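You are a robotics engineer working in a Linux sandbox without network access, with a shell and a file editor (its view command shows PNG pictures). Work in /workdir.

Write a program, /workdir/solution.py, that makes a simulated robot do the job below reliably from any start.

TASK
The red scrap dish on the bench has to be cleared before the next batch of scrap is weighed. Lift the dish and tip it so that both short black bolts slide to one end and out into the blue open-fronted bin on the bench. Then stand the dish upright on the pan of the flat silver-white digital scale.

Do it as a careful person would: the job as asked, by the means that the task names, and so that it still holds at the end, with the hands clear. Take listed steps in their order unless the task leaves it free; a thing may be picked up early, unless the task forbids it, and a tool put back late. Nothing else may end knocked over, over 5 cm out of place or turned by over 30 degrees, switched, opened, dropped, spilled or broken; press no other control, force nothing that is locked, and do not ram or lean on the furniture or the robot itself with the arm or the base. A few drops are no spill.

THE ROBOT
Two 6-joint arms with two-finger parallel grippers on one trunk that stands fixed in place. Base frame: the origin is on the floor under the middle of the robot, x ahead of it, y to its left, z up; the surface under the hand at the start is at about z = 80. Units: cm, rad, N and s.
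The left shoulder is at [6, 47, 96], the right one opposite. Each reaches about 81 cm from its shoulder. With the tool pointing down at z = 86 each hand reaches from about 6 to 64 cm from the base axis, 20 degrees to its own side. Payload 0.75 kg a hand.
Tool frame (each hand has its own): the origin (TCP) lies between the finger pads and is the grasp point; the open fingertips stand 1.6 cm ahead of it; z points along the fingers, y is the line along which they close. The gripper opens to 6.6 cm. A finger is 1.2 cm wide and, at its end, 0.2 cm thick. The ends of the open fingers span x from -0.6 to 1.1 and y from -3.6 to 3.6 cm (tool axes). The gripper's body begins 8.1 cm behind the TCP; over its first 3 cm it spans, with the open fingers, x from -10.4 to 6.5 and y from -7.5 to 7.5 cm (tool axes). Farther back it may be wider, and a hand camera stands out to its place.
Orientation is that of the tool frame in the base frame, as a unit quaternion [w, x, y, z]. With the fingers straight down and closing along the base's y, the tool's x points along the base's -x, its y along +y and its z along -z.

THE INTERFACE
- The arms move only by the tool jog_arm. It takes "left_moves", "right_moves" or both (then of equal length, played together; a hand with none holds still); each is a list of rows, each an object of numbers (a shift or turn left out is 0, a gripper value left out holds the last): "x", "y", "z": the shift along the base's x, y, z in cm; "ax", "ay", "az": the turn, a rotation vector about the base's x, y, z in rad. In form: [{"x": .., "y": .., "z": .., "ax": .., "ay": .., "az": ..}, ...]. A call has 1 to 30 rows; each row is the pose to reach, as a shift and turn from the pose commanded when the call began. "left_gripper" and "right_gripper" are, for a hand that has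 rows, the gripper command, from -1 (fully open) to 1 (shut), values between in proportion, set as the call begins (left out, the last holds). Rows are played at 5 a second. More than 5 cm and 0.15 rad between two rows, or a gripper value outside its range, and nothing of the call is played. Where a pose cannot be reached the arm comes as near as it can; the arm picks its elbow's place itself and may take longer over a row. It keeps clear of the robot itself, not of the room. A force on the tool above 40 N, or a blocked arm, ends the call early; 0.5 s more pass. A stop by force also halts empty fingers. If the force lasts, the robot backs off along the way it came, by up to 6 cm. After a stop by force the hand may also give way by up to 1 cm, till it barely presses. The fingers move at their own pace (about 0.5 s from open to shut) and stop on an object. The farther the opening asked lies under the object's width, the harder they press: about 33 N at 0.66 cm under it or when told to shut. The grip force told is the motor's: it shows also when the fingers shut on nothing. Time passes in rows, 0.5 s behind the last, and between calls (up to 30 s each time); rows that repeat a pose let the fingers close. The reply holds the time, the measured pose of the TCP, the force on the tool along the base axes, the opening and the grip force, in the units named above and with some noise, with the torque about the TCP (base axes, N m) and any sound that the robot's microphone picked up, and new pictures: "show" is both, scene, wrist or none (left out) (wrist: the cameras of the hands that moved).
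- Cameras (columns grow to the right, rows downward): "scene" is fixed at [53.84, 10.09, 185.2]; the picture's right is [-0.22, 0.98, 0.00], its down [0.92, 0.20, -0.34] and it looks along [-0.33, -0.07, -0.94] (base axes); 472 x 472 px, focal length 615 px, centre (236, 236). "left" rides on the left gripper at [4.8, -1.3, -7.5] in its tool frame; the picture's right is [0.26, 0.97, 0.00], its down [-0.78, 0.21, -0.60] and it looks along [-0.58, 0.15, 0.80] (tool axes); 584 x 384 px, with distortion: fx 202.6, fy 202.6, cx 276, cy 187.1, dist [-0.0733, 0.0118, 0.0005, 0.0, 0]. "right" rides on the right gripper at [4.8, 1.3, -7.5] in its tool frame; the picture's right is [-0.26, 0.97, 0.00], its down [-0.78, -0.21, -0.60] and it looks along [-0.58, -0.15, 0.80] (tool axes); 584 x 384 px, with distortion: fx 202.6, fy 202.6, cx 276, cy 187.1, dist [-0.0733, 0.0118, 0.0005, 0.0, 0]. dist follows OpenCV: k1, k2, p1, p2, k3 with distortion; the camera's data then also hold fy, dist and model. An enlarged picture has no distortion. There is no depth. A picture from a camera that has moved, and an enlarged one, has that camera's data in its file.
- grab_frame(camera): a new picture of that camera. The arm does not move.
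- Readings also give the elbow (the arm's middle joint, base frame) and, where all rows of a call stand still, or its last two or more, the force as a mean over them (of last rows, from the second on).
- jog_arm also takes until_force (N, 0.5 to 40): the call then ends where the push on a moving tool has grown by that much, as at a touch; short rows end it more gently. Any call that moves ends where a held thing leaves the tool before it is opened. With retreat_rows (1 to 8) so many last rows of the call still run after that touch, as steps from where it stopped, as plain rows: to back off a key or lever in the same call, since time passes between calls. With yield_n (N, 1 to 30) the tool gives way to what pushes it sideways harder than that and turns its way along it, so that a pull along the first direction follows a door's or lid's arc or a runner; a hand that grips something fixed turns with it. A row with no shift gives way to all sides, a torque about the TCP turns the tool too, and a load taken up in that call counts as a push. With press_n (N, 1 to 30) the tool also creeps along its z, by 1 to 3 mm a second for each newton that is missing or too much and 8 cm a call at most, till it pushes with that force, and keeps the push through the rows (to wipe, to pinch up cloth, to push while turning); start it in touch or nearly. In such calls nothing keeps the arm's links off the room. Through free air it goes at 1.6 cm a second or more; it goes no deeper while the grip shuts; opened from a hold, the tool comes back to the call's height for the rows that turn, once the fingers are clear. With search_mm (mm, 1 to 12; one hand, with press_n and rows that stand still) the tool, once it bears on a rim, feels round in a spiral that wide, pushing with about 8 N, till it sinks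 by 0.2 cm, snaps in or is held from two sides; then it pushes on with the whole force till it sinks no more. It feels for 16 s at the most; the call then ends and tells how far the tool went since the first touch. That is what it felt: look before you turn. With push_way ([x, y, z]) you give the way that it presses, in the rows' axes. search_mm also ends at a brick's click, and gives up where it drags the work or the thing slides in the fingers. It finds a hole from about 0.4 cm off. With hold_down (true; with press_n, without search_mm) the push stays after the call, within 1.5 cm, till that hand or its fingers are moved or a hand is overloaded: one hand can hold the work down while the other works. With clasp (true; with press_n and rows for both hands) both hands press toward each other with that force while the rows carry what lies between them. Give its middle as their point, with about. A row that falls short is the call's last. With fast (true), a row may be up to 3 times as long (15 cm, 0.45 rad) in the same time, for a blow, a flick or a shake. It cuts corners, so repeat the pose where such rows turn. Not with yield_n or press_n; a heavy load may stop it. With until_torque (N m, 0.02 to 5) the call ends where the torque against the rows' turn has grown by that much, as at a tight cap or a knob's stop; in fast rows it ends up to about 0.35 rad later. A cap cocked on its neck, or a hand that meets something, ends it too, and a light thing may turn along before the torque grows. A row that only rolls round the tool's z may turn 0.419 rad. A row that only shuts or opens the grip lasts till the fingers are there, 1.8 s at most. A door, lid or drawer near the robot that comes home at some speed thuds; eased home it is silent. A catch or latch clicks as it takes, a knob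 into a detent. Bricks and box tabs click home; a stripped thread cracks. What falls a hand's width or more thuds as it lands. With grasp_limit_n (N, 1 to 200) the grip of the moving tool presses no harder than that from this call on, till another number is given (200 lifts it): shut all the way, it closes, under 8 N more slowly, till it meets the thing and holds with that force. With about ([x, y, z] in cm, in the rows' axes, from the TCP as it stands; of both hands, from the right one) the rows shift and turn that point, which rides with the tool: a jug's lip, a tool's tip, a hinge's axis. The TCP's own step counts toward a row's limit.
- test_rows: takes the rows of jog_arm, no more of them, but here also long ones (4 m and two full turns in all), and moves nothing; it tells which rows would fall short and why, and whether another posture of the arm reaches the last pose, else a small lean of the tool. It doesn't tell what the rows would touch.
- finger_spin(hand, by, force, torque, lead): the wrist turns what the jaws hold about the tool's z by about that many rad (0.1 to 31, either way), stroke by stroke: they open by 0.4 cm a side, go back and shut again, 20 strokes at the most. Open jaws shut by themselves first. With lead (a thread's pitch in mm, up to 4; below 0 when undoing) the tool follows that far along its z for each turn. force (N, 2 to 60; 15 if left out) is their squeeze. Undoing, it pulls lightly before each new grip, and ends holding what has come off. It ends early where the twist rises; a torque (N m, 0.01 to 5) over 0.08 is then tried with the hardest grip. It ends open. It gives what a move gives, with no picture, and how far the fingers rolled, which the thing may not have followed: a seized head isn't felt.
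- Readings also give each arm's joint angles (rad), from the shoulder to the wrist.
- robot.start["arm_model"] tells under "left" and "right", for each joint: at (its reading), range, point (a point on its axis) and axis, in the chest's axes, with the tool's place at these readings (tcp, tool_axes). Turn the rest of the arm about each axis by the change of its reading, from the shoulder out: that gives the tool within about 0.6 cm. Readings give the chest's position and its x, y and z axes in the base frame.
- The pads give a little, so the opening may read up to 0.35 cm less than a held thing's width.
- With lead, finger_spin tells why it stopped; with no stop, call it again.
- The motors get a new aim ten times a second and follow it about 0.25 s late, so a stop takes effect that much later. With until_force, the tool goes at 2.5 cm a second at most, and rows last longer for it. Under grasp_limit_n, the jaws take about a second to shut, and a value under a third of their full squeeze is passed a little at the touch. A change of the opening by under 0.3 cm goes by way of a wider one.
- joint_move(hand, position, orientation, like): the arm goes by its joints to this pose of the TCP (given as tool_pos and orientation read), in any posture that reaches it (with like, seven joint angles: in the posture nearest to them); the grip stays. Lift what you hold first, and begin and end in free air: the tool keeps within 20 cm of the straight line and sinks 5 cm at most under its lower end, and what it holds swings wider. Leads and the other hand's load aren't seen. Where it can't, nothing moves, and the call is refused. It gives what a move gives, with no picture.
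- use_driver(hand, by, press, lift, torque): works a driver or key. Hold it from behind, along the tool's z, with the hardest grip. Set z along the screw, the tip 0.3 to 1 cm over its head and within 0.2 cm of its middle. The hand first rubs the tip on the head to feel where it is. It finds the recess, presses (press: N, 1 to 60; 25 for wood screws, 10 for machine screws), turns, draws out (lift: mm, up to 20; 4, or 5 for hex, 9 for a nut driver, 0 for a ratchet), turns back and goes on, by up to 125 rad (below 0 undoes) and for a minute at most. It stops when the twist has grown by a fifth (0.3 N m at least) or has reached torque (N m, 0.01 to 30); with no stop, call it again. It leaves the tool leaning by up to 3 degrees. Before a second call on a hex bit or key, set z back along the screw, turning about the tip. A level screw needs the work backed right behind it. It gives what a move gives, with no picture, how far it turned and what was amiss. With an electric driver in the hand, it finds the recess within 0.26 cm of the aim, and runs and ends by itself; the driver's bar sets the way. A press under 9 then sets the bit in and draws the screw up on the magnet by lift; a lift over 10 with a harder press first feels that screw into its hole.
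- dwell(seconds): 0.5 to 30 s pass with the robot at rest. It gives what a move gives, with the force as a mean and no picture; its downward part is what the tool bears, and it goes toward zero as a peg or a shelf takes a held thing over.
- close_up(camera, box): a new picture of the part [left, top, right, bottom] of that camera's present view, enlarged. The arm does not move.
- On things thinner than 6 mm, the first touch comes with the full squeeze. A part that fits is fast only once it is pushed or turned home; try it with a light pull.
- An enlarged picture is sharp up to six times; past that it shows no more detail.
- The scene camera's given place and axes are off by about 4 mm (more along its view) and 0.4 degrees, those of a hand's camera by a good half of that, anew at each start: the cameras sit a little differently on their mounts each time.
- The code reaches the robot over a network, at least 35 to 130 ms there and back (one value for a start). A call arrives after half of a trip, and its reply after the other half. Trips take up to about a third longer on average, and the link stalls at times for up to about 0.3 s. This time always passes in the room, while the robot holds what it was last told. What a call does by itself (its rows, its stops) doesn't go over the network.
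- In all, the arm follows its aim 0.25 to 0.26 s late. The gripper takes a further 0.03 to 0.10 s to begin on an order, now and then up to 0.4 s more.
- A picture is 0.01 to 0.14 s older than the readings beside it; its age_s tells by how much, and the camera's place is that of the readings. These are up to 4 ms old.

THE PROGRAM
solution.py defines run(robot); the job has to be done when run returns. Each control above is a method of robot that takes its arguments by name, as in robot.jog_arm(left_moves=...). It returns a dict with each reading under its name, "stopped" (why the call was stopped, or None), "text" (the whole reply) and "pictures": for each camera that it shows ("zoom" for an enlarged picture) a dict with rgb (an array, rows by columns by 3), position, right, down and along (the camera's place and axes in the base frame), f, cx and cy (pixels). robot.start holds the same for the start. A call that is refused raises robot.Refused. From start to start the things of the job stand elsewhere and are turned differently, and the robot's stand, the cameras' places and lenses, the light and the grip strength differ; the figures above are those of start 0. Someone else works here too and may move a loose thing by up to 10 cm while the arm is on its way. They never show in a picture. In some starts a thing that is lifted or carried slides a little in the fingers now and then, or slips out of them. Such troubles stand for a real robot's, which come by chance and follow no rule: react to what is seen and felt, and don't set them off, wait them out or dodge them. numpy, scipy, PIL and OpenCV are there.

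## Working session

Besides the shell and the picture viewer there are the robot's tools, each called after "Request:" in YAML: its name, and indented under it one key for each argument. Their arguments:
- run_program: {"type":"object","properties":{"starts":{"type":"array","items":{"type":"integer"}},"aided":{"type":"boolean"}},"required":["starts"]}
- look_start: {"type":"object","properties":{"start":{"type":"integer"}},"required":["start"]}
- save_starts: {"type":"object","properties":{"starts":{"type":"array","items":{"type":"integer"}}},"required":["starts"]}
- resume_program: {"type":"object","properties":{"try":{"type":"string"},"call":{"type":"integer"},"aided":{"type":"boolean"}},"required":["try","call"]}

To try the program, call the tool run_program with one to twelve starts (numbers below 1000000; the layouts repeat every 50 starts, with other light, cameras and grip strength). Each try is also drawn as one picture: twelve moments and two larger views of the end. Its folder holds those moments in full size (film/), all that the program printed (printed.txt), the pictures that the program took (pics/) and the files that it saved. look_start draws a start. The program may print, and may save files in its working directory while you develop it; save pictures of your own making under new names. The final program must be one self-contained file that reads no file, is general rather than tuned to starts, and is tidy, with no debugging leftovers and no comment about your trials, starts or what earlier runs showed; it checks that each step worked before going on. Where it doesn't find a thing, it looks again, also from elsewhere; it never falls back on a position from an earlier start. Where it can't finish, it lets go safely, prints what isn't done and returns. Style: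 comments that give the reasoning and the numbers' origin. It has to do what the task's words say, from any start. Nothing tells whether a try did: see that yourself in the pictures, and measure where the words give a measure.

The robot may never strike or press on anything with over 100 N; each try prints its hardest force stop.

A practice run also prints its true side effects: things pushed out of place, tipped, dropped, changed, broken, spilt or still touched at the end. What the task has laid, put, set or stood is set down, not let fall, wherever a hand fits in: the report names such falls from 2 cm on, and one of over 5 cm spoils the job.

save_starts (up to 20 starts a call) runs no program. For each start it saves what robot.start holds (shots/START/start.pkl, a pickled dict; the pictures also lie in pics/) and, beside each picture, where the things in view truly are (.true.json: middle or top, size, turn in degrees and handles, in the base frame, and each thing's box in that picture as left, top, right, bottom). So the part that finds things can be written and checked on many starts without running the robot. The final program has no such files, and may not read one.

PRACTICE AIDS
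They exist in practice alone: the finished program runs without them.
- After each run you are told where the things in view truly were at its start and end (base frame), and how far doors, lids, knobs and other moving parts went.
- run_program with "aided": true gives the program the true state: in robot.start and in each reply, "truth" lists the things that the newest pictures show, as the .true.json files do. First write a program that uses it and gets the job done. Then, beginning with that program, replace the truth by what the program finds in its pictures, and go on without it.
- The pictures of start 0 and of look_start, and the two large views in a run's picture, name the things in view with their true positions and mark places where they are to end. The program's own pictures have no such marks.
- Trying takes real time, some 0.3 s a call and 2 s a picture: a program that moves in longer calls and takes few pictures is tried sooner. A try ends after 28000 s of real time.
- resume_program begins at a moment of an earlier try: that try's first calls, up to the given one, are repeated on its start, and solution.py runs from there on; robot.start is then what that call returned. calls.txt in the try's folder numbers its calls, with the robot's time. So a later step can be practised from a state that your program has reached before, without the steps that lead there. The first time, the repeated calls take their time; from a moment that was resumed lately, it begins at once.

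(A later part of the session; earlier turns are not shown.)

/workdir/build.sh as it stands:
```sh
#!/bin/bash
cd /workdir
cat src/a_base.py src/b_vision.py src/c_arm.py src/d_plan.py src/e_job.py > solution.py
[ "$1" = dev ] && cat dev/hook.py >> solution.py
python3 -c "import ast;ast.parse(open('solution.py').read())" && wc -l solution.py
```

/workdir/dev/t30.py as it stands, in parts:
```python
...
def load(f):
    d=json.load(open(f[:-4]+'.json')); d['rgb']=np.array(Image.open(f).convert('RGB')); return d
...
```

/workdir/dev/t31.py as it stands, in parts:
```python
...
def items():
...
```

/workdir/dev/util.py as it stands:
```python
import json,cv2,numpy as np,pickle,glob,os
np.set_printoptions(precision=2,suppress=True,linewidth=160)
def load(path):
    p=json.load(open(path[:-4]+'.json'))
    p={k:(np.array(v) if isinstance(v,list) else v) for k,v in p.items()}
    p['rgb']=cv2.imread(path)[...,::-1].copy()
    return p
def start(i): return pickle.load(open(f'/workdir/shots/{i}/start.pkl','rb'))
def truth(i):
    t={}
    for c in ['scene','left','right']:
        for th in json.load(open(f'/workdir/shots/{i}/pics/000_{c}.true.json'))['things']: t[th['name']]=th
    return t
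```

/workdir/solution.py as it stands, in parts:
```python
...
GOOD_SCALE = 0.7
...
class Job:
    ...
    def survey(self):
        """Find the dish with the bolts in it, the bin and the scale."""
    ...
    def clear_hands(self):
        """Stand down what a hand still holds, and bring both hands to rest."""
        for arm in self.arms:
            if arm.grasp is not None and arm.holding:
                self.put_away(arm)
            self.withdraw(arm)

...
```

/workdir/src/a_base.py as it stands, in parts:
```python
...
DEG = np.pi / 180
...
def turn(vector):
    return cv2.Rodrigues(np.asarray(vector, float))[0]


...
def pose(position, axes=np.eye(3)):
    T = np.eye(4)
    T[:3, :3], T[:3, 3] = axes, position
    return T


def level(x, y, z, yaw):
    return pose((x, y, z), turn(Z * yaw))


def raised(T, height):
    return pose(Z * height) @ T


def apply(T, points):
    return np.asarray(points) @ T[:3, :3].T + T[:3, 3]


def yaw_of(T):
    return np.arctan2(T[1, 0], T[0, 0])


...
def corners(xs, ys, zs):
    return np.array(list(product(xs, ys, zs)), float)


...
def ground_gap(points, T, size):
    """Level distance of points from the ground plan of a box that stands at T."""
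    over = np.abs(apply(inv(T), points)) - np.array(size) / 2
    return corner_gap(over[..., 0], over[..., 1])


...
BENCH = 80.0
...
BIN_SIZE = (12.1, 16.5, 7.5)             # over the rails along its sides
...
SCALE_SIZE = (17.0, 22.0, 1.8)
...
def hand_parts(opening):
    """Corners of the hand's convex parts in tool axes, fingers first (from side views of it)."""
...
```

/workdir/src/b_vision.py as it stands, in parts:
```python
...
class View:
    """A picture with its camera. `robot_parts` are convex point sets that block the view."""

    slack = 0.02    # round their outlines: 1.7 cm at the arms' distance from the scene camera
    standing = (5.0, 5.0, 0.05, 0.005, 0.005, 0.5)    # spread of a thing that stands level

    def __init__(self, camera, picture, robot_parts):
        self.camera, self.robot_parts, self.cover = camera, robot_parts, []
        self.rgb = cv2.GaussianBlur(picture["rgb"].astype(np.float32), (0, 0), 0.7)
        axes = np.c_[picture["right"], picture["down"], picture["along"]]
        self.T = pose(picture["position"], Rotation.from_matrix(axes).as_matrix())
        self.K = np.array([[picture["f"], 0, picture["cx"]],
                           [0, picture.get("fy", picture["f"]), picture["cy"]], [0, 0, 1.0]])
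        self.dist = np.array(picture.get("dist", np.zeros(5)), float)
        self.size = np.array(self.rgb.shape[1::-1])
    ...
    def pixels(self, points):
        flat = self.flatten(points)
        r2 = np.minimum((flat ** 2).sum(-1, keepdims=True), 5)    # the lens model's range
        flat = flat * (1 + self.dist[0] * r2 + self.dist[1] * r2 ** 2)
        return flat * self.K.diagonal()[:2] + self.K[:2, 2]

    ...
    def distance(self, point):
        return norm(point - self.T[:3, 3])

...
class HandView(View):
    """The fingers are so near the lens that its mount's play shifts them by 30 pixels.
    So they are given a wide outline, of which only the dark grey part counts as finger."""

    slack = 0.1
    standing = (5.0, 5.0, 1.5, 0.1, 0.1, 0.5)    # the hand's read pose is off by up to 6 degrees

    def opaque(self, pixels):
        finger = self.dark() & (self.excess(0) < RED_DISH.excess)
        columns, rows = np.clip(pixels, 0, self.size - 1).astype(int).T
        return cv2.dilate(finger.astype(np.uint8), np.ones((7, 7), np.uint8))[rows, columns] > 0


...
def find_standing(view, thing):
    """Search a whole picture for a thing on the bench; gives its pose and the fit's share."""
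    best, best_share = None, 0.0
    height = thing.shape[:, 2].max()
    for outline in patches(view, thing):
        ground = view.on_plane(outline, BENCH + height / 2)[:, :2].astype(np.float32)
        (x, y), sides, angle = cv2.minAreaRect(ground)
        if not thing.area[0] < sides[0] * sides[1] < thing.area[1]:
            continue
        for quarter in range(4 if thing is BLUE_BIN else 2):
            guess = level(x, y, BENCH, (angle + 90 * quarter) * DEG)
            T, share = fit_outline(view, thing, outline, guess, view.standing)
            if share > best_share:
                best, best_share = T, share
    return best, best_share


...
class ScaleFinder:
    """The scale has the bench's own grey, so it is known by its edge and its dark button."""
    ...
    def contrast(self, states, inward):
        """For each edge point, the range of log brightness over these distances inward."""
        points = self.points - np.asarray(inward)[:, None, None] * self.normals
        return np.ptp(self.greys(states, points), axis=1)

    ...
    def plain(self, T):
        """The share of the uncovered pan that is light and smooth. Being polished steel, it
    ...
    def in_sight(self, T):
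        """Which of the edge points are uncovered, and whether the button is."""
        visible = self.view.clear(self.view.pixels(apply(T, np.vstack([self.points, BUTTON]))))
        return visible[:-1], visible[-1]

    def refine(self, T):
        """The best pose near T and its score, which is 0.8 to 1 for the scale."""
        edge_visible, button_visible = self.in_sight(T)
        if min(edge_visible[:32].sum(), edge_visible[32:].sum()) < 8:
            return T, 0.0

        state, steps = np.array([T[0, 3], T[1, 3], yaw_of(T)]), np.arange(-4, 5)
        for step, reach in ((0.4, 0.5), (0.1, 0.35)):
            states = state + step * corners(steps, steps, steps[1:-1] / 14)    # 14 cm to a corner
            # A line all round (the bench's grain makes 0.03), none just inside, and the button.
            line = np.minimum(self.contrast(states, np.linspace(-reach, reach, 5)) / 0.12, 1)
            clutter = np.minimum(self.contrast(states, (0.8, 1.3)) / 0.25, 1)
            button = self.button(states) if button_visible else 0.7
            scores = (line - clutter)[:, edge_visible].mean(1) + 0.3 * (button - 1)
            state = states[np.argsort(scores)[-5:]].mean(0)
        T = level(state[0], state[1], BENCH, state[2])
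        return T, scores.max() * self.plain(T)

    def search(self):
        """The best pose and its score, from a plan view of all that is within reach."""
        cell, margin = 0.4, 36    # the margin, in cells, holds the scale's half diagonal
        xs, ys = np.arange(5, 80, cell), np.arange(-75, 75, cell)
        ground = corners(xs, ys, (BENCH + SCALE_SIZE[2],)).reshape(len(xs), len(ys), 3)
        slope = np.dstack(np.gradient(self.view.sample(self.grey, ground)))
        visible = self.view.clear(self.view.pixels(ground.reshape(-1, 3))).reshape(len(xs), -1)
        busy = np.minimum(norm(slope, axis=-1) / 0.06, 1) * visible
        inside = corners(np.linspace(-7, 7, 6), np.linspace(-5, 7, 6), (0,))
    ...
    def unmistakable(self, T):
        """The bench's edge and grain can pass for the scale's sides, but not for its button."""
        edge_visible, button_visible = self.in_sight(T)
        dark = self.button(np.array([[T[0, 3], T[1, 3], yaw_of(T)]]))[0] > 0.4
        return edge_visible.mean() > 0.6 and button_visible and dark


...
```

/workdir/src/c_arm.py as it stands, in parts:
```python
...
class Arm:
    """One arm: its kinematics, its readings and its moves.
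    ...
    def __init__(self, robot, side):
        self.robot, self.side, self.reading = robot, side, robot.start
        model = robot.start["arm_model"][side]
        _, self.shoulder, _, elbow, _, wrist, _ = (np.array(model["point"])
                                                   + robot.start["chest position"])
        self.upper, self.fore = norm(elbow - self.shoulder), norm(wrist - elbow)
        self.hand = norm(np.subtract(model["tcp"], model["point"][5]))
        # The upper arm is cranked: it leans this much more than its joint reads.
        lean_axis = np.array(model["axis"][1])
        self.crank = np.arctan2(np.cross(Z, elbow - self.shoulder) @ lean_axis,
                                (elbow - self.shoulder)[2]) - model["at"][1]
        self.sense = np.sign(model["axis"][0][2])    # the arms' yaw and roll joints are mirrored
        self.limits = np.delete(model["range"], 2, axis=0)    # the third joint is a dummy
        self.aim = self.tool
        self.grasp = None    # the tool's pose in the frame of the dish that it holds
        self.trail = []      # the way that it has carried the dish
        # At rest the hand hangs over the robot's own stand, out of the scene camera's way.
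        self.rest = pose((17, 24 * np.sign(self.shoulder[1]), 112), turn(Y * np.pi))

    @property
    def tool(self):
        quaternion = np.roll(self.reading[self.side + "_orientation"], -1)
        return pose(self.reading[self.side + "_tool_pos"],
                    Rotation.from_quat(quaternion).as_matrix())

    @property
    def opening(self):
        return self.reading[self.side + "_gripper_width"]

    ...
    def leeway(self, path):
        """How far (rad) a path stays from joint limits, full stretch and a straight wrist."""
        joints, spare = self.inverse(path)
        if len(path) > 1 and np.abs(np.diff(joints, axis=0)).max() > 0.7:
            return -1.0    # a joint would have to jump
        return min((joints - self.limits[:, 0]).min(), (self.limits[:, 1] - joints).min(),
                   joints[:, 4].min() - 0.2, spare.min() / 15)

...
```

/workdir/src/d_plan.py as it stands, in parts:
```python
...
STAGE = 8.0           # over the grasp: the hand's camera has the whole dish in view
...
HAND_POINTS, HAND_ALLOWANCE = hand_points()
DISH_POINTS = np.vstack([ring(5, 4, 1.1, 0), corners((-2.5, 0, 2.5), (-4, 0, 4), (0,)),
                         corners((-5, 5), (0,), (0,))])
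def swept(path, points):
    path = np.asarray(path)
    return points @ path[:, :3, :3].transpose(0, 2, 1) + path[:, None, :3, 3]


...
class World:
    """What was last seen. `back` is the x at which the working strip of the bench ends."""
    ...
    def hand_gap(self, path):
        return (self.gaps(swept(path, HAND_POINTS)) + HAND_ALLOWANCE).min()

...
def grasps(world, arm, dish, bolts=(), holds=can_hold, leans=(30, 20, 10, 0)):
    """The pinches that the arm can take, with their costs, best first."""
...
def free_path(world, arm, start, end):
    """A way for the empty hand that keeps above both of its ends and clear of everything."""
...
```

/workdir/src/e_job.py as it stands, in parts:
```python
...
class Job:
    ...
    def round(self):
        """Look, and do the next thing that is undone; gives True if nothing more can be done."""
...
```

```bash
cd /workdir && grep -l "ScaleFinder" dev/*.py; for f in $(grep -l "ScaleFinder" dev/t3[0-4].py dev/t2*.py | tail -4); do echo "## $f"; cat $f; done | cut -c1-260 | head -70; cat dev/scenes.py | cut -c1-200
```

```text
dev/hook.py
dev/t10.py
dev/t11.py
dev/t15.py
dev/t20.py
dev/t21.py
dev/t22.py
dev/t30.py
dev/t31.py
dev/t32.py
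dev/t33.py
dev/t37.py
dev/t38.py
dev/t6.py
dev/t7.py
## dev/t33.py
from t31 import *
def go(e):
    if e['scale'] is None: return None
    v=View('scene',load(e['path']),e['parts']).past(e['dish']); F=ScaleFinder(v)
    T,sc=F.refine(e['scale']); how='refine'
    if sc<GOOD_SCALE: T,sc=F.search(); how='search'
    wrong=T is not None and (apart(T,e['scale'])[0]>2.5 or apart(T,e['scale'])[1]>0.15)
    return e['path'][14:],how,round(float(sc),2),bool(wrong)
if __name__=='__main__':
    A=pickle.load(open('scenes.pkl','rb'))
    with Pool() as p: Rr=[r for r in p.map(go,A) if r]
    print(len(Rr),'searched',sum(r[1]=='search' for r in Rr))
    print('wrong',sorted([r for r in Rr if r[3]],key=lambda r:-r[2])[:8])
    it=[i for i in items() if i[0]=='s273'][0]
    v=View('scene',load(it[1]),it[2]); F=ScaleFinder(v); C=[]; rf=F.refine
    F.refine=lambda G:(C.append(rf(G)),C[-1])[1]
    F.search(); print(it[3][:2,3])
    for G,s in C: print(G[:2,3],round(np.degrees(yaw_of(G))),round(float(s),2),F.plain(G),F.unmistakable(G))
## dev/t20.py
import sys; sys.path[:0]=['/workdir','/workdir/dev']
from util import *
from solution import *
A=pickle.load(open('/workdir/dev/scenes.pkl','rb'))
for a in A:
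    if a['scale'] is None or not ('stand' in a['ctx']): continue
    v=View('scene',load(a['path']),a['parts']).past(a['dish']); f=ScaleFinder(v)
    T,s=f.refine(a['scale'])
    vis=v.clear(v.pixels(apply(a['scale'],np.vstack([f.points,BUTTON]))))
    if s<0.8: print(a['path'][14:],a['ctx'],'%.2f'%s,'plain %.2f'%f.plain(T),vis[:32].sum(),vis[32:64].sum(),vis[-1],np.round(apart(T,a['scale']),2))
## dev/t21.py
import sys; sys.path[:0]=['/workdir','/workdir/dev']
from util import *
from solution import *
A=pickle.load(open('/workdir/dev/scenes.pkl','rb'))
k=int(sys.argv[1]); seen=set()
for i,a in enumerate(A):
    run=a['path'].split('/')[3]; first=run not in seen; seen.add(run)
    if i%2!=k or a['scale'] is None or not (first or 'stand' in a['ctx']): continue
    v=View('scene',load(a['path']),a['parts']).past(a['dish']); f=ScaleFinder(v)
    allr=[]; rf=f.refine
    def spy(T):
        r=rf(T); allr.append(r); return r
    f.refine=spy
    T,s=f.search()
    false=[sc for T2,sc in allr if (apart(T2,a['scale'])[0]>3 or apart(T2,a['scale'])[1]>.5) and f.unmistakable(T2)]
    print(a['path'][14:],a['ctx'],'%.2f'%s,None if T is None else np.round(apart(T,a['scale']),1),None if T is None else 'btn %.2f'%f.button(np.array([[T[0,3],T[1,3],yaw_of(T)]]))[0],'false %.2f'%max(false,default=0),flush=True)
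## dev/t22.py
import sys; sys.path[:0]=['/workdir','/workdir/dev']
from util import *
from solution import *
A=pickle.load(open('/workdir/dev/scenes.pkl','rb'))
ims=[]
for a in A:
    if not any(k in a['path'] for k in ('013_start64/pics/040','013_start69/pics/003','013_start69/pics/122')): continue
    p=load(a['path']); v=View('scene',p,a['parts']).past(a['dish']); f=ScaleFinder(v)
    allr=[]; rf=f.refine
    def spy(T):
        r=rf(T); allr.append(r); return r
    f.refine=spy
    T,s=f.search(); im=cv2.resize(p['rgb'][...,::-1],None,fx=1.3,fy=1.3)
    for T2,sc in allr:
        if sc>0.55 and apart(T2,a['scale'])[0]>3:
            print(a['path'],sc,T2[:3,3],np.degrees(yaw_of(T2)),f.button(np.array([[T2[0,3],T2[1,3],yaw_of(T2)]])),f.plain(T2),f.in_sight(T2)[0].mean(),f.in_sight(T2)[1])
            for u in v.pixels(apply(T2,np.vstack([f.points,BUTTON]))): cv2.circle(im,tuple((u*1.3).astype(int)),1,(0,255,0),-1)
    ims.append(im)
cv2.imwrite('dev/m.png',np.hstack(ims))
# rebuild every scene view of past runs with the robot's parts
import sys; sys.path[:0]=['/workdir','/workdir/dev']
from util import *
import solution as S, re
from solution import *
class R: pass
def scenes(run):
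    n=int(run.split('start')[1]); r=R(); r.start=start(n%50) if n%50<20 else start(0)
    arms={s:Arm(r,s) for s in ('left','right')}
    J=pickle.load(open(run+'/jogs.pkl','rb')); pics=sorted(glob.glob(run+'/pics/*_scene.png'))[1:]
    st={}; j=0; k=0; lines=open(run+'/log.txt').read().split('\n'); hold=None; out=[]; ctx=''
    for i,l in enumerate(lines):
        m=re.match(r'\s+\d+ ([lr]) \d+ t .* w ([\d.]+) ',l)
        if m:
            if j>=len(J): break
            e=J[j]; j+=1; st[e['side']]=(e,float(m.group(2)))
        if l.startswith('>'): ctx=l
        if l.startswith('LIP'): k+=1
        if re.match(r'\s+\d+ grab_frame scene',l):
            if k>=len(pics): break
            parts=[]
            for s,(e,w) in st.items():
                a=arms[s]; q=e['q1']
                elbow=a.shoulder+a.upper*(turn(Z*a.sense*q[0])@turn(Y*(q[1]+a.crank)))[:,2]
                tool=e['tool']; cube=corners((-4,4),(-4,4),(-4,4)); wrist=apply(tool,-Z*a.hand)
                parts+=[apply(tool,p) for p in hand_parts(w)]+[np.vstack([cube+elbow,cube+o]) for o in (wrist,a.shoulder)]
            m=re.search(r'dish\[(.*?)\]y(-?\d+)t(\d+)',l); dish=None
            if m: c=eval(m.group(1)); dish=level(c[0],c[1],c[2]-1.5,int(m.group(2))*DEG)
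            m=re.search(r'scale\[(.*?)\]y(-?\d+)',l); sc=None
            if m: c=eval(m.group(1)); sc=level(c[0],c[1],80,int(m.group(2))*DEG)
            out.append(dict(path=pics[k],parts=parts,dish=dish,scale=sc,ctx=ctx)); k+=1
    return out
if __name__=='__main__':
    A=[]
    for run in sorted(glob.glob('/workdir/runs/0[12][0-9]_*')):
        if os.path.exists(run+'/jogs.pkl'):
            s=scenes(run); A+=s; print(run[-12:],len(s),load(s[0]['path'])['position'])
    pickle.dump(A,open('/workdir/dev/scenes.pkl','wb')); print(len(A))
```

```bash
cd /workdir && cat dev/t31.py dev/t32.py | cut -c1-240; python3 - <<'E'
s=open('src/b_vision.py').read()
old=s[s.index('        edge_visible, button_visible = self.in_sight(T)\n        if min('):s.index('    def search(self):')]
new='''        steps = np.arange(-4, 5)
        for step, reach in ((0.4, 0.5), (0.2, 0.5), (0.1, 0.35)):
            edge_visible, button_visible = self.in_sight(T)
            if min(edge_visible[:32].sum(), edge_visible[32:].sum()) < 8:
                return T, 0.0
            changes = step * corners(steps, steps, steps[1:-1] / 14)    # 14 cm to a corner
            states = changes + (*T[:2, 3], yaw_of(T))
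            # A line all round (the bench's grain makes 0.03), none just inside, and the button.
            line = np.minimum(self.contrast(states, np.linspace(-reach, reach, 5)) / 0.12, 1)
            clutter = np.minimum(self.contrast(states, (0.8, 1.3)) / 0.25, 1)
            button = self.button(states) if button_visible else 0.7
            scores = (line - clutter)[:, edge_visible].mean(1) + 0.3 * (button - 1)
            x, y, yaw = states[np.argsort(scores)[-5:]].mean(0)
            T = level(x, y, BENCH, yaw)
        return T, scores.max() * self.plain(T)

'''
s=s.replace(old,new)
open('src/b_vision.py','w').write(s)
s=open('src/c_arm.py').read()
old=s[s.index("        # At rest the hand hangs"):s.index("    @property\n    def tool(self)")]
new='''        # At rest the hand hangs beside its shoulder with its bracket turned toward the other
        # arm: there it hides nothing of the bench, even from a scene camera behind the robot.
        outward = np.sign(self.shoulder[1])
        self.rest = level(6, 22 * outward, 106, -outward * np.pi / 2) @ pose(0, turn(Y * np.pi))

'''
s=s.replace(old,new)
open('src/c_arm.py','w').write(s)
E
./build.sh; python3 dev/t37.py 2>/dev/null | cut -c1-80
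```

```text
import sys; sys.path[:0]=['/workdir','/workdir/dev']
from util import *
import solution as S
from solution import *
from multiprocessing import Pool
class R: pass
def scale_truth(n):
    for m in [n%50+50*k for k in range(6)]:
        for f in glob.glob(f'/workdir/shots/{m}/pics/000_*.true.json'):
            J=json.load(open(f)); J=J if isinstance(J,list) else J.get('things',J)
            for t in J:
                if t['name']=='digital scale': return level(*t['centre'][:2],80,t['yaw']*DEG)
def items():
    out=[]
    for d in sorted(glob.glob('/workdir/shots/*')):
        n=int(d.split('/')[-1]); r=R(); r.start=pickle.load(open(d+'/start.pkl','rb'))
        parts=[p for s in ('left','right') for p in Arm(r,s).parts()]
        out.append((f's{n}',d+'/pics/000_scene.png',parts,scale_truth(n)))
    seen=set()
    for d in sorted(glob.glob('/workdir/runs/0[12]*_start*')):
        n=int(d.split('start')[1])
        if n in seen or not os.path.exists(d+'/pics/003_scene.png'): continue
        seen.add(n); r=R(); r.start=start(0); parts=[]
        for s in ('left','right'):
            a=Arm(r,s); parts+=[apply(a.rest,p) for p in hand_parts(6.6)]
        out.append((f'r{n}',d+'/pics/003_scene.png',parts,scale_truth(n)))
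    return out
def stats(it):
    name,f,parts,T=it
    if T is None: return None
    v=View('scene',load(f),parts); F=ScaleFinder(v)
    T2,sc=F.refine(T); ev,bv=F.in_sight(T2)
    if sc==0: return None
    grid=corners(np.linspace(-7,7,8),np.linspace(-4,9,8),(1.8,)); pts=apply(T2,grid); ok=v.clear(v.pixels(pts))
    g=v.sample(F.grey,pts[None])[0][ok]
    if len(g)<8: return None
    A=np.c_[np.ones(len(g)),grid[ok,:2]]; res=g-A@np.linalg.lstsq(A,g,rcond=None)[0]
    return name,round(float(sc/max(F.plain(T2),1e-3)),2),round(F.plain(T2),2),np.round(np.exp(np.percentile(g,[0,50,80,100]))-10).tolist(),np.round(np.percentile(abs(res),[50,90,100]),2).tolist(),round(float(F.button(np.array([[T2[0,3],T2[1
if __name__=='__main__':
    I=items(); print(len(I))
    with Pool() as p: Rr=[r for r in p.map(stats,I) if r]
    print(len(Rr))
    for r in sorted(Rr,key=lambda r:r[1]*r[2])[:12]: print(r)
    print('darkest')
    for r in sorted(Rr,key=lambda r:r[3][1])[:8]: print(r)
    print('roughest')
    for r in sorted(Rr,key=lambda r:-r[4][1])[:6]: print(r)
    print('button')
    for r in sorted([r for r in Rr if r[5] is not None],key=lambda r:r[5])[:5]: print(r)
    print('cam err',np.percentile([r[-1] for r in Rr],[50,90,99,100]))
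from t31 import *
def go(it):
    name,f,parts,T=it
    v=View('scene',load(f),parts); F=ScaleFinder(v); C=[]
    rf=F.refine
    def spy(G):
        r=rf(G); C.append(r); return r
    F.refine=spy
    T2,sc=F.search()
    bad=max([s for G,s in C if (apart(G,T)[0]>3 or apart(G,T)[1]>0.2) and F.unmistakable(G)],default=0)
    ok=T2 is not None and apart(T2,T)[0]<3 and apart(T2,T)[1]<0.2
    return name,ok,round(float(sc),2),round(float(bad),2),bool(F.in_sight(rf(T)[0])[1])
if __name__=='__main__':
    I=items()
    with Pool() as p: Rr=p.map(go,I)
    print('rest pics',sum(r[0][0]=='r' for r in Rr),'missed',[r for r in Rr if r[4] and not (r[1] and r[2]>=0.7)])
    print('low true',sorted([r for r in Rr if r[1]],key=lambda r:r[2])[:6])
    print('high false',sorted(Rr,key=lambda r:-r[3])[:8])
1371 solution.py
015_right.png [ 35.  -4. 109.] None 0.0 | [ 34.3 -23.1] -94 0.78 vis [ 1 16 16 1
019_right.png [ 34. -24. 110.] [ 35.2 -22.8] 0.94 | [ 35.3 -22.9] -92 0.94 vis [
034_right.png [ 35.  -4. 109.] None 0.0 | [ 34.3 -23.1] -94 0.76 vis [ 1 16 16 1
038_right.png [ 34. -24. 110.] [ 35.3 -22.8] 0.94 | [ 35.3 -22.8] -91 0.94 vis [
052_right.png [ 35.  -4. 109.] None 0.0 | [ 34.3 -23.2] -94 0.76 vis [ 1 16 16 1
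056_right.png [ 34. -24. 110.] [ 35.2 -22.9] 0.94 | [ 35.2 -22.9] -92 0.95 vis [
070_right.png [ 35.  -4. 109.] None 0.0 | [ 34.3 -23.1] -94 0.77 vis [ 1 16 16 1
074_right.png [ 34. -24. 110.] [ 35.3 -22.8] 0.94 | [ 35.3 -22.9] -92 0.95 vis [
088_right.png [ 34.  -4. 109.] None 0.0 | [ 34.3 -23.1] -94 0.76 vis [ 1 16 16 1
091_right.png [ 34. -24. 110.] [ 35.3 -22.8] 0.92 | [ 35.3 -22.8] -92 0.94 vis [
105_right.png [ 35.  -4. 109.] None 0.0 | [ 34.3 -23.1] -95 0.76 vis [ 1 16 16 1
108_right.png [ 34. -24. 110.] [ 35.3 -22.8] 0.94 | [ 35.3 -22.8] -92 0.94 vis [
```

```bash
cd /workdir/dev && sed -i "s/parts+=\[apply(a.rest,p) for p in hand_parts(6.6)\]/parts+=[apply(a.rest if int(d.split('\/')[-1][:3])>31 else pose((17,24*np.sign(a.shoulder[1]),112),turn(Y*np.pi)),p) for p in hand_parts(6.6)]/; s/runs\/0\[12\]\*_start/runs\/0[123]*_start/" t31.py && export OMP_NUM_THREADS=1 OPENBLAS_NUM_THREADS=1 && time timeout 570 python3 t32.py
```

```text
rest pics 76 missed [('s225', False, 0.0, 0.0, True), ('s271', False, 0.0, 0.0, True), ('s9', False, 0.0, 0.0, True)]
low true [('r118', np.True_, 0.74, 0.0, True), ('s217', np.True_, 0.8, 0.37, True), ('r102', np.True_, 0.8, 0.16, True), ('r7', np.True_, 0.81, 0.34, True), ('s202', np.True_, 0.82, 0.18, True), ('r27', np.True_, 0.82, 0.0, True)]
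high false [('s273', np.True_, 0.99, 0.8, True), ('s223', np.True_, 0.94, 0.57, True), ('s274', np.True_, 0.98, 0.53, True), ('r101', np.True_, 0.87, 0.52, True), ('s18', np.True_, 0.97, 0.5, True), ('s201', np.True_, 0.96, 0.49, True), ('s272', np.False_, 0.47, 0.47, False), ('r151', np.True_, 0.96, 0.47, True)]
real	3m8.221s
user	5m33.337s
sys	0m28.718s
```

```bash
cd /workdir/dev && export OMP_NUM_THREADS=1 OPENBLAS_NUM_THREADS=1 && time timeout 570 python3 t33.py 2>&1 | head -3 | cut -c1-900
```

```text
930 searched 18
wrong [('019_start119/pics/121_scene.png', 'search', 0.48, True), ('021_start168/pics/139_scene.png', 'search', 0.47, True), ('010_start4/pics/084_scene.png', 'search', 0.44, True), ('018_start119/pics/021_scene.png', 'search', 0.42, True), ('017_start118/pics/119_scene.png', 'search', 0.33, True), ('016_start102/pics/020_scene.png', 'search', 0.14, True)]
[ 36. -27.]
real	1m32.459s
user	2m41.189s
sys	0m2.496s
```

```bash
cd /workdir/dev && cat > t39.py <<'E'
from t31 import *
ims=[]
for it in items():
    if it[0] not in ('r118','r102','r7','r27'): continue
    name,f,parts,T=it
    v=View('scene',load(f),parts); F=ScaleFinder(v); T2,s2=F.search()
    st=np.array([[T2[0,3],T2[1,3],yaw_of(T2)]]); ev,bv=F.in_sight(T2)
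    line=np.minimum(F.contrast(st,np.linspace(-.35,.35,5))/0.12,1)[0]; cl=np.minimum(F.contrast(st,(.8,1.3))/.25,1)[0]
    print(name,round(s2,2),ev.reshape(4,16).sum(1),'line',line.reshape(4,16).mean(1),'cl',cl.reshape(4,16).mean(1),'btn',F.button(st).round(2),'plain',round(F.plain(T2),2))
    c=v.pixels(T2[:3,3]).astype(int); im=cv2.copyMakeBorder(load(f)['rgb'][...,::-1],90,90,90,90,0)[c[1]:c[1]+180,c[0]:c[0]+180]; ims.append(cv2.resize(im,None,fx=2,fy=2))
cv2.imwrite('m.png',np.hstack(ims))
E
python3 t39.py
```

```text
r7 0.81 [16 16 16 16] line [1.   0.82 1.   0.5 ] cl [0.03 0.   0.   0.05] btn [1.] plain 1.0
r102 0.8 [16 16 16 16] line [0.95 1.   0.31 1.  ] cl [0.   0.   0.   0.04] btn [0.99] plain 1.0
r118 0.74 [16 16 16 16] line [0.88 1.   0.23 0.95] cl [0.   0.   0.   0.11] btn [1.] plain 1.0
r27 0.82 [16 16 16 16] line [0.63 1.   1.   1.  ] cl [0.03 0.04 0.03 0.16] btn [0.91] plain 1.0
```

View /workdir/dev/m.png

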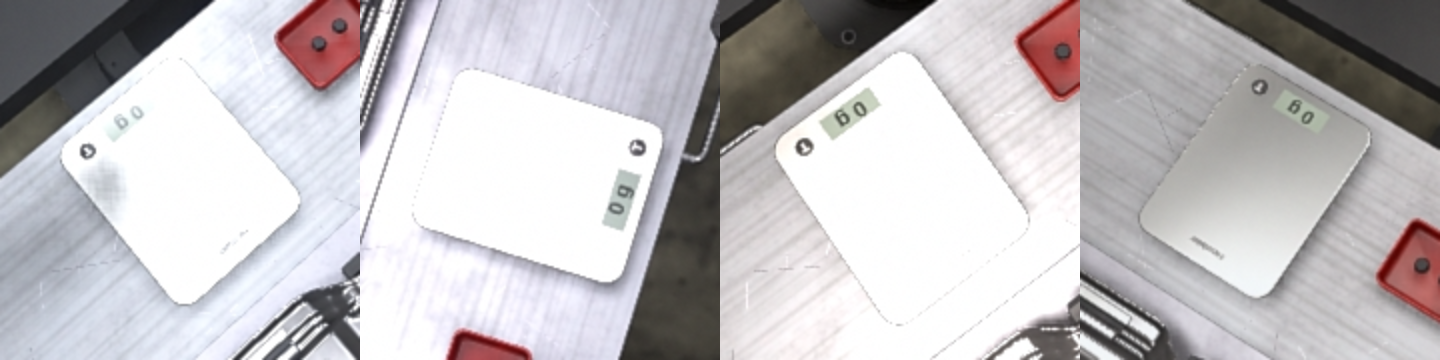

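```bash
cd /workdir && python3 - <<'E'
import sys;sys.path.insert(0,'dev')
from util import *
from collections import defaultdict
D=defaultdict(list)
for n in list(range(20))+list(range(220,232)):
    try: t=truth(n); D[tuple(t['digital scale']['centre'][:2])].append(n)
    except Exception as e: pass
print(dict(D))
E
./build.sh && cat >> solution.py <<'E'
def run(robot):
    job = Job(robot); job.clear_hands(); o = job.find_scale
    def fs(view):
        if view.camera == 'scene': return None
        T, s = ScaleFinder(view).search()
        print(view.camera, None if T is None else (T[:2, 3].round(1), round(np.degrees(yaw_of(T)))), round(s, 2))
        return T if s > GOOD_SCALE else None
    job.find_scale = fs
    try: job.survey()
    except Setback as e: print(e)
E
```

```text
{(36.0, -17.0): [0, 7, 11, 12, 225, 227], (36.0, -22.0): [1, 3, 6, 8, 9, 13, 16, 17, 19, 220, 221, 226, 228, 230, 231], (41.0, -22.0): [2, 10], (41.0, -27.0): [4, 222], (36.0, -27.0): [5, 15, 223, 224], (41.0, -17.0): [14, 18, 229]}
1371 solution.py
```

Request:
run_program:
  starts: [157,158,160,154,155,164]
  aided: true

```text
start 157: the program ran to its end; ended at 55 s after 16 calls; force stops 0; side effects: none; picture: runs/032_start157/film.png
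truly, at the start (base frame, cm): scrap dish middle [35.0, 5.0, 81.5], turned -90.0 degrees; reject bin middle [37.5, 33.5, 83.7], turned -151.0 degrees; short reject bolt middle [35.0, 6.5, 81.6], turned -90.0 degrees; short reject bolt middle [35.0, 3.5, 81.6], turned -90.0 degrees; digital scale pan top [37.8, -17.0, 81.8], turned -90.0 degrees; digital scale middle [36.0, -17.0, 80.9], turned -90.0 degrees; digital scale tare button middle [27.4, -22.5, 81.9], slid to -0.0 (shut 0.0, open 0.2); flange bolt middle [54.5, 16.0, 82.6], turned -67.0 degrees; flange bolt middle [54.5, 20.5, 82.6], turned -90.0 degrees; left nest clamp middle [60.5, -6.9, 88.2], turned to 0.0 degrees (shut 0.0, open 100.0); flange bolt middle [54.5, 11.5, 82.6], turned -44.0 degrees; alignment pin middle [54.5, 0.0, 82.7], turned -70.0 degrees; alignment pin middle [54.5, 3.5, 82.7], turned -90.0 degrees; flange bolt middle [58.0, 16.0, 82.6], turned 2.0 degrees; flange bolt middle [58.0, 20.5, 82.6], turned -21.0 degrees; flange bolt middle [58.0, 11.5, 82.6], turned 25.0 degrees
truly, at the end (base frame, cm): scrap dish middle [35.0, 5.0, 81.5], turned -90.0 degrees; reject bin middle [37.5, 33.5, 83.7], turned -151.0 degrees; short reject bolt middle [35.0, 6.5, 81.6], turned -90.0 degrees; short reject bolt middle [35.0, 3.5, 81.6], turned -90.0 degrees; digital scale pan top [37.8, -17.0, 81.8], turned -90.0 degrees; digital scale tare button middle [27.4, -22.5, 81.9], slid to -0.0 (shut 0.0, open 0.2); digital scale middle [36.0, -17.0, 80.9], turned -90.0 degrees
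truly, parts that move: digital scale tare button slides from 0 (shut) to 2 (open) mm: -0 at the start, -0 to -0 on the way, -0 at the end; left nest clamp turns from 0 (shut) to 100 (open) degrees: 0 at the start, 0 to 0 on the way, 0 at the end; test bolt turns from 0 (shut) to 790 (open) degrees: 0 at the start, 0 to 0 on the way, 0 at the end; right bench drawer slides from 0 (shut) to 330 (open) mm: 0 at the start, 0 to 0 on the way, 0 at the end
left (array([32.8,  2.9]), -1) 0.42
left (array([ 33.1, -11.7]), -92) 0.67
right (array([29.9,  1.1]), -82) 0.53
right (array([ 35.1, -16. ]), -87) 0.8

start 158: the program ran to its end; ended at 58 s after 16 calls; force stops 0; side effects: none; picture: runs/032_start158/film.png
truly, at the start (base frame, cm): scrap dish middle [35.0, 0.0, 81.5], turned -90.0 degrees; reject bin middle [34.8, 31.4, 83.7], turned 124.0 degrees; short reject bolt middle [35.0, 1.5, 81.6], turned -90.0 degrees; short reject bolt middle [35.0, -1.5, 81.6], turned -90.0 degrees; digital scale pan top [37.8, -22.0, 81.8], turned -90.0 degrees; digital scale middle [36.0, -22.0, 80.9], turned -90.0 degrees; digital scale tare button middle [27.4, -27.5, 81.9], slid to -0.0 (shut 0.0, open 0.2); alignment pin middle [54.5, -5.0, 82.7], turned -70.0 degrees; left nest clamp middle [60.5, -11.9, 88.2], turned to 0.0 degrees (shut 0.0, open 100.0); alignment pin middle [54.5, -1.5, 82.7], turned -90.0 degrees; flange bolt middle [54.5, 6.5, 82.6], turned -44.0 degrees; flange bolt middle [54.5, 11.0, 82.6], turned -67.0 degrees; flange bolt middle [54.5, 15.5, 82.6], turned -90.0 degrees; flange bolt middle [58.0, 6.5, 82.6], turned 25.0 degrees
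truly, at the end (base frame, cm): scrap dish middle [35.0, 0.0, 81.5], turned -90.0 degrees; reject bin middle [34.8, 31.4, 83.7], turned 124.0 degrees; short reject bolt middle [35.0, 1.5, 81.6], turned -90.0 degrees; short reject bolt middle [35.0, -1.5, 81.6], turned -90.0 degrees; digital scale pan top [37.8, -22.0, 81.8], turned -90.0 degrees; digital scale tare button middle [27.4, -27.5, 81.9], slid to -0.0 (shut 0.0, open 0.2); digital scale middle [36.0, -22.0, 80.9], turned -90.0 degrees
truly, parts that move: digital scale tare button slides from 0 (shut) to 2 (open) mm: -0 at the start, -0 to -0 on the way, -0 at the end; left nest clamp turns from 0 (shut) to 100 (open) degrees: 0 at the start, 0 to 0 on the way, 0 at the end; test bolt turns from 0 (shut) to 790 (open) degrees: 0 at the start, 0 to 0 on the way, 0 at the end; right bench drawer slides from 0 (shut) to 330 (open) mm: 0 at the start, 0 to 0 on the way, 0 at the end
left None 0.0
left (array([ 37.3, -19.3]), 91) 0.53
right (array([32.6,  0.5]), -97) 0.22
right (array([ 36.3, -21.4]), -93) 0.89

start 160: the program ran to its end; ended at 58 s after 16 calls; force stops 0; side effects: none; picture: runs/032_start160/film.png
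truly, at the start (base frame, cm): scrap dish middle [40.0, 0.0, 81.5], turned -90.0 degrees; reject bin middle [41.6, 25.7, 83.7], turned -15.0 degrees; short reject bolt middle [40.0, 1.5, 81.6], turned -90.0 degrees; short reject bolt middle [40.0, -1.5, 81.6], turned -90.0 degrees; digital scale pan top [42.8, -22.0, 81.8], turned -90.0 degrees; digital scale tare button middle [32.4, -27.5, 81.9], slid to -0.0 (shut 0.0, open 0.2); digital scale middle [41.0, -22.0, 80.9], turned -90.0 degrees; flange bolt middle [59.5, 11.0, 82.6], turned -67.0 degrees; flange bolt middle [59.5, 6.5, 82.6], turned -44.0 degrees; flange bolt middle [59.5, 15.5, 82.6], turned -90.0 degrees; alignment pin middle [59.5, -5.0, 82.7], turned -70.0 degrees; left nest clamp middle [65.5, -12.0, 88.2], turned to 0.0 degrees (shut 0.0, open 100.0); alignment pin middle [59.5, -1.5, 82.7], turned -90.0 degrees
truly, at the end (base frame, cm): scrap dish middle [40.0, 0.0, 81.5], turned -90.0 degrees; reject bin middle [41.6, 25.7, 83.7], turned -15.0 degrees; short reject bolt middle [40.0, 1.5, 81.6], turned -90.0 degrees; short reject bolt middle [40.0, -1.5, 81.6], turned -90.0 degrees; digital scale pan top [42.8, -22.0, 81.8], turned -90.0 degrees; digital scale tare button middle [32.4, -27.5, 81.9], slid to -0.0 (shut 0.0, open 0.2); digital scale middle [41.0, -22.0, 80.9], turned -90.0 degrees
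truly, parts that move: digital scale tare button slides from 0 (shut) to 2 (open) mm: -0 at the start, -0 to -0 on the way, -0 at the end; left nest clamp turns from 0 (shut) to 100 (open) degrees: 0 at the start, 0 to 0 on the way, 0 at the end; test bolt turns from 0 (shut) to 790 (open) degrees: 0 at the start, 0 to 0 on the way, 0 at the end; right bench drawer slides from 0 (shut) to 330 (open) mm: 0 at the start, 0 to 0 on the way, 0 at the end
left None 0.0
left (array([ 43. , -24.9]), 174) 0.56
right (array([28.9, 11.9]), -46) 0.41
right (array([ 39.9, -20.4]), -94) 0.75

start 154: the program ran to its end; ended at 58 s after 16 calls; force stops 0; side effects: none; picture: runs/032_start154/film.png
truly, at the start (base frame, cm): scrap dish middle [40.0, -5.0, 81.5], turned -90.0 degrees; reject bin middle [36.9, 20.8, 83.7], turned -179.0 degrees; short reject bolt middle [40.0, -3.5, 81.6], turned -90.0 degrees; short reject bolt middle [40.0, -6.5, 81.6], turned -90.0 degrees; digital scale pan top [42.8, -27.0, 81.8], turned -90.0 degrees; digital scale tare button middle [32.4, -32.5, 81.9], slid to -0.0 (shut 0.0, open 0.2); digital scale middle [41.0, -27.0, 80.9], turned -90.0 degrees; left nest clamp middle [65.5, -16.9, 88.2], turned to 0.0 degrees (shut 0.0, open 100.0); alignment pin middle [59.5, -10.0, 82.7], turned -70.0 degrees; flange bolt middle [59.5, 10.5, 82.6], turned -90.0 degrees; flange bolt middle [59.5, 6.0, 82.6], turned -67.0 degrees
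truly, at the end (base frame, cm): scrap dish middle [40.0, -5.0, 81.5], turned -90.0 degrees; reject bin middle [36.9, 20.8, 83.7], turned -179.0 degrees; short reject bolt middle [40.0, -3.5, 81.6], turned -90.0 degrees; short reject bolt middle [40.0, -6.5, 81.6], turned -90.0 degrees; digital scale pan top [42.8, -27.0, 81.8], turned -90.0 degrees; digital scale tare button middle [32.4, -32.5, 81.9], slid to -0.0 (shut 0.0, open 0.2); digital scale middle [41.0, -27.0, 80.9], turned -90.0 degrees
truly, parts that move: digital scale tare button slides from 0 (shut) to 2 (open) mm: -0 at the start, -0 to -0 on the way, -0 at the end; left nest clamp turns from 0 (shut) to 100 (open) degrees: 0 at the start, 0 to 0 on the way, 0 at the end; test bolt turns from 0 (shut) to 790 (open) degrees: 0 at the start, 0 to 0 on the way, 0 at the end; right bench drawer slides from 0 (shut) to 330 (open) mm: 0 at the start, 0 to 0 on the way, 0 at the end
left None 0.0
left (array([ 40.3, -27.9]), -92) 0.64
right None 0.0
right (array([ 42.2, -26.7]), -83) 0.9

start 155: the program ran to its end; ended at 33 s after 10 calls; force stops 0; side effects: none; picture: runs/032_start155/film.png
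truly, at the start (base frame, cm): scrap dish middle [35.0, -5.0, 81.5], turned -90.0 degrees; reject bin middle [38.0, 24.8, 83.7], turned -98.0 degrees; short reject bolt middle [35.0, -3.5, 81.6], turned -90.0 degrees; short reject bolt middle [35.0, -6.5, 81.6], turned -90.0 degrees; digital scale pan top [37.8, -27.0, 81.8], turned -90.0 degrees; digital scale middle [36.0, -27.0, 80.9], turned -90.0 degrees; digital scale tare button middle [27.4, -32.5, 81.9], slid to -0.0 (shut 0.0, open 0.2); flange bolt middle [54.5, 10.5, 82.6], turned -90.0 degrees; alignment pin middle [54.5, -10.0, 82.7], turned -70.0 degrees; flange bolt middle [54.5, 6.0, 82.6], turned -67.0 degrees; alignment pin middle [54.5, -6.5, 82.7], turned -90.0 degrees; direction switch middle [61.4, 34.0, 107.5], slid to 0.0 (shut 0.0, open 1.2); left nest clamp middle [60.5, -16.9, 88.2], turned to 0.0 degrees (shut 0.0, open 100.0); flange bolt middle [54.5, 1.5, 82.6], turned -44.0 degrees; battery pack middle [62.0, 37.0, 111.9], turned -90.0 degrees; flange bolt middle [58.0, 10.5, 82.6], turned -21.0 degrees
truly, at the end (base frame, cm): scrap dish middle [35.0, -5.0, 81.5], turned -90.0 degrees; reject bin middle [38.0, 24.8, 83.7], turned -98.0 degrees; short reject bolt middle [35.0, -3.5, 81.6], turned -90.0 degrees; short reject bolt middle [35.0, -6.5, 81.6], turned -90.0 degrees; digital scale pan top [37.8, -27.0, 81.8], turned -90.0 degrees; digital scale tare button middle [27.4, -32.5, 81.9], slid to -0.0 (shut 0.0, open 0.2); digital scale middle [36.0, -27.0, 80.9], turned -90.0 degrees
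truly, parts that move: digital scale tare button slides from 0 (shut) to 2 (open) mm: -0 at the start, -0 to -0 on the way, -0 at the end; direction switch slides from 0 (shut) to 12 (open) mm: 0 at the start, 0 to 0 on the way, 0 at the end; left nest clamp turns from 0 (shut) to 100 (open) degrees: 0 at the start, 0 to 0 on the way, 0 at the end; test bolt turns from 0 (shut) to 790 (open) degrees: 0 at the start, 0 to 0 on the way, 0 at the end
left None 0.0
left (array([ 32.9, -21.9]), -94) 0.79

start 164: the program ran to its end; ended at 56 s after 16 calls; force stops 0; side effects: none; picture: runs/032_start164/film.png
truly, at the start (base frame, cm): scrap dish middle [40.0, 5.0, 81.5], turned -90.0 degrees; reject bin middle [38.4, 31.0, 83.7], turned 145.0 degrees; short reject bolt middle [40.0, 6.5, 81.6], turned -90.0 degrees; short reject bolt middle [40.0, 3.5, 81.6], turned -90.0 degrees; digital scale pan top [42.8, -17.0, 81.8], turned -90.0 degrees; digital scale tare button middle [32.4, -22.5, 81.9], slid to -0.0 (shut 0.0, open 0.2); digital scale middle [41.0, -17.0, 80.9], turned -90.0 degrees; flange bolt middle [59.5, 20.5, 82.6], turned -90.0 degrees; flange bolt middle [59.5, 16.0, 82.6], turned -67.0 degrees; flange bolt middle [59.5, 11.5, 82.6], turned -44.0 degrees; flange bolt middle [63.0, 20.5, 82.6], turned -21.0 degrees; flange bolt middle [63.0, 16.0, 82.6], turned 2.0 degrees; direction switch middle [66.4, 44.0, 107.5], slid to 0.0 (shut 0.0, open 1.2); flange bolt middle [63.0, 11.5, 82.6], turned 25.0 degrees; alignment pin middle [59.5, 3.5, 82.7], turned -90.0 degrees
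truly, at the end (base frame, cm): scrap dish middle [40.0, 5.0, 81.5], turned -90.0 degrees; reject bin middle [38.4, 31.0, 83.7], turned 145.0 degrees; short reject bolt middle [40.0, 6.5, 81.6], turned -90.0 degrees; short reject bolt middle [40.0, 3.5, 81.6], turned -90.0 degrees; digital scale pan top [42.8, -17.0, 81.8], turned -90.0 degrees; digital scale tare button middle [32.4, -22.5, 81.9], slid to -0.0 (shut 0.0, open 0.2); digital scale middle [41.0, -17.0, 80.9], turned -90.0 degrees
truly, parts that move: digital scale tare button slides from 0 (shut) to 2 (open) mm: -0 at the start, -0 to -0 on the way, -0 at the end; direction switch slides from 0 (shut) to 12 (open) mm: 0 at the start, 0 to 0 on the way, 0 at the end; left nest clamp turns from 0 (shut) to 100 (open) degrees: 0 at the start, 0 to 0 on the way, 0 at the end; test bolt turns from 0 (shut) to 790 (open) degrees: 0 at the start, 0 to 0 on the way, 0 at the end; right bench drawer slides from 0 (shut) to 330 (open) mm: 0 at the start, 0 to 0 on the way, 0 at the end
left None 0.0
left (array([ 43.9, -16.4]), -176) 0.15
right None 0.0
right (array([ 41.5, -18.3]), -92) 0.89
```

```bash
cd /workdir && python3 - <<'E'
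s=open('src/b_vision.py').read()
s=s.replace('''    standing = (5.0, 5.0, 0.05, 0.005, 0.005, 0.5)    # spread of a thing that stands level
''','''    standing = (5.0, 5.0, 0.05, 0.005, 0.005, 0.5)    # spread of a thing that stands level
    reach = np.inf  # how far away a thing may be for its place to be trusted
''')
s=s.replace('''    slack = 0.02    # round their outlines: 1.7 cm at the arms' distance from the scene camera
''','''    slack = 0.02      # round their outlines: 1.7 cm at the arms' distance from the scene camera
''').replace("    reach = np.inf  # how","    reach = np.inf    # how")
s=s.replace('''    standing = (5.0, 5.0, 1.5, 0.1, 0.1, 0.5)    # the hand's read pose is off by up to 6 degrees
''','''    standing = (5.0, 5.0, 1.5, 0.1, 0.1, 0.5)    # the hand's read pose is off by up to 6 degrees
    reach = 36.0                                 # farther off, that makes more than 4 cm
''')
s=s.replace('''        if not thing.area[0] < sides[0] * sides[1] < thing.area[1]:
            continue
''','''        if (not thing.area[0] < sides[0] * sides[1] < thing.area[1]
                or view.distance((x, y, BENCH)) > view.reach):
            continue
''')
s=s.replace('''        return edge_visible.mean() > 0.6 and button_visible and dark
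''','''        near = self.view.distance(T[:3, 3]) < self.view.reach
        return near and edge_visible.mean() > 0.6 and button_visible and dark
''')
open('src/b_vision.py','w').write(s)
E
./build.sh dev; sed -n 1,12p src/b_vision.py; OMP_NUM_THREADS=1 python3 dev/t37.py 2>/dev/null | cut -c1-60 | head -4
cat > dev/t40.py <<'E'
import sys;sys.path.insert(0,'dev')
from util import *
exec(''.join(open(f'src/{n}.py').read() for n in ('a_base','b_vision','c_arm','d_plan','e_job')))
class Rb: pass
rng=np.random.default_rng(0); res=[]
for n in range(20):
    rb=Rb();rb.start=start(n); t=truth(n); P=lambda k: level(*t[k]['centre'][:2],80,t[k]['yaw']*DEG)
    w=World(P('scrap dish'),P('reject bin'),P('digital scale'),P('digital scale')[0,3]+11)
    A=[Arm(rb,s) for s in ('left','right')]
    for a,o in (A,A[::-1]):
        p=free_path(World(),a,a.aim,a.rest); res.append(('start',round(w.hand_gap(p),1),round(a.leeway(p),2),0))
        other=np.vstack([apply(o.rest,q) for q in hand_parts(6.6)])
        for k in range(6):
            d=level(w.back-rng.uniform(6,20),rng.uniform(-16,16),80,rng.uniform(0,7))
            if min(ground_gap(apply(d,DISH_POINTS),w.bin,BIN_SIZE).min(),ground_gap(apply(d,DISH_POINTS),w.scale,SCALE_SIZE).min())<1: continue
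            for c,g in grasps(w,a,d,leans=(40,30,10))[:3]:
                st=raised(d@g,STAGE)
                for p in (free_path(w,a,a.rest,st),free_path(w,a,st,a.rest)):
                    S=swept(p,HAND_POINTS).reshape(-1,3)[::5]
                    res.append(('take',round(w.hand_gap(p),1),round(a.leeway(p),2),round(norm(S[:,None]-other,axis=-1).min(),1), round(w.hand_gap([st]),1)))
T=[r for r in res if r[0]=='take']
print(len(T),sorted([r for r in res if r[0]=='start'],key=lambda r:r[1])[:3]);print(sorted(T,key=lambda r:r[1])[:6]);print(sorted(T,key=lambda r:r[2])[:3]);print(sorted(T,key=lambda r:r[3])[:3])
E
OMP_NUM_THREADS=1 python3 dev/t40.py | sed 's/np.float64//g'
```

```text
1470 solution.py


# ---------------------------------------------------------------- seeing

class View:
    """A picture with its camera. `robot_parts` are convex point sets that block the view."""

    slack = 0.02      # round their outlines: 1.7 cm at the arms' distance from the scene camera
    standing = (5.0, 5.0, 0.05, 0.005, 0.005, 0.5)    # spread of a thing that stands level
    reach = np.inf    # how far away a thing may be for its place to be trusted

    def __init__(self, camera, picture, robot_parts):
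015_right.png [ 35.  -4. 109.] None 0.0 | [ 34.3 -23.1] -94 
019_right.png [ 34. -24. 110.] [ 35.2 -22.8] 0.94 | [ 35.3 -
034_right.png [ 35.  -4. 109.] None 0.0 | [ 34.3 -23.1] -94 
038_right.png [ 34. -24. 110.] [ 35.3 -22.8] 0.94 | [ 35.3 -
886 [('start', (14.5), (0.34), 0), ('start', (14.5), (0.03), 0), ('start', (14.5), (0.36), 0)]
[('take', (3.3), (0.28), (16.2), (3.3)), ('take', (3.3), (0.28), (16.2), (3.3)), ('take', (5.0), (0.64), (14.1), (5.0)), ('take', (5.0), (0.64), (14.5), (5.0)), ('take', (5.1), (0.64), (18.4), (5.1)), ('take', (5.1), (0.64), (18.2), (5.1))]
[('take', (9.0), (0.11), (12.2), (9.0)), ('take', (9.0), (0.11), (12.0), (9.0)), ('take', (9.9), (0.11), (8.1), (9.9))]
[('take', (9.9), (0.18), (5.6), (9.9)), ('take', (8.1), (0.11), (5.6), (8.1)), ('take', (8.1), (0.11), (5.7), (8.1))]
```

```bash
cd /workdir && sed -i 's/level(6, 22 \* outward, 106/level(6, 24 * outward, 106/' src/c_arm.py && ./build.sh dev && OMP_NUM_THREADS=1 python3 dev/t40.py | sed 's/np.float64//g' | tail -1
```

```text
1470 solution.py
[('take', (8.7), (0.17), (7.6), (8.7)), ('take', (8.1), (0.11), (7.7), (8.1)), ('take', (9.9), (0.18), (7.8), (9.9))]
```

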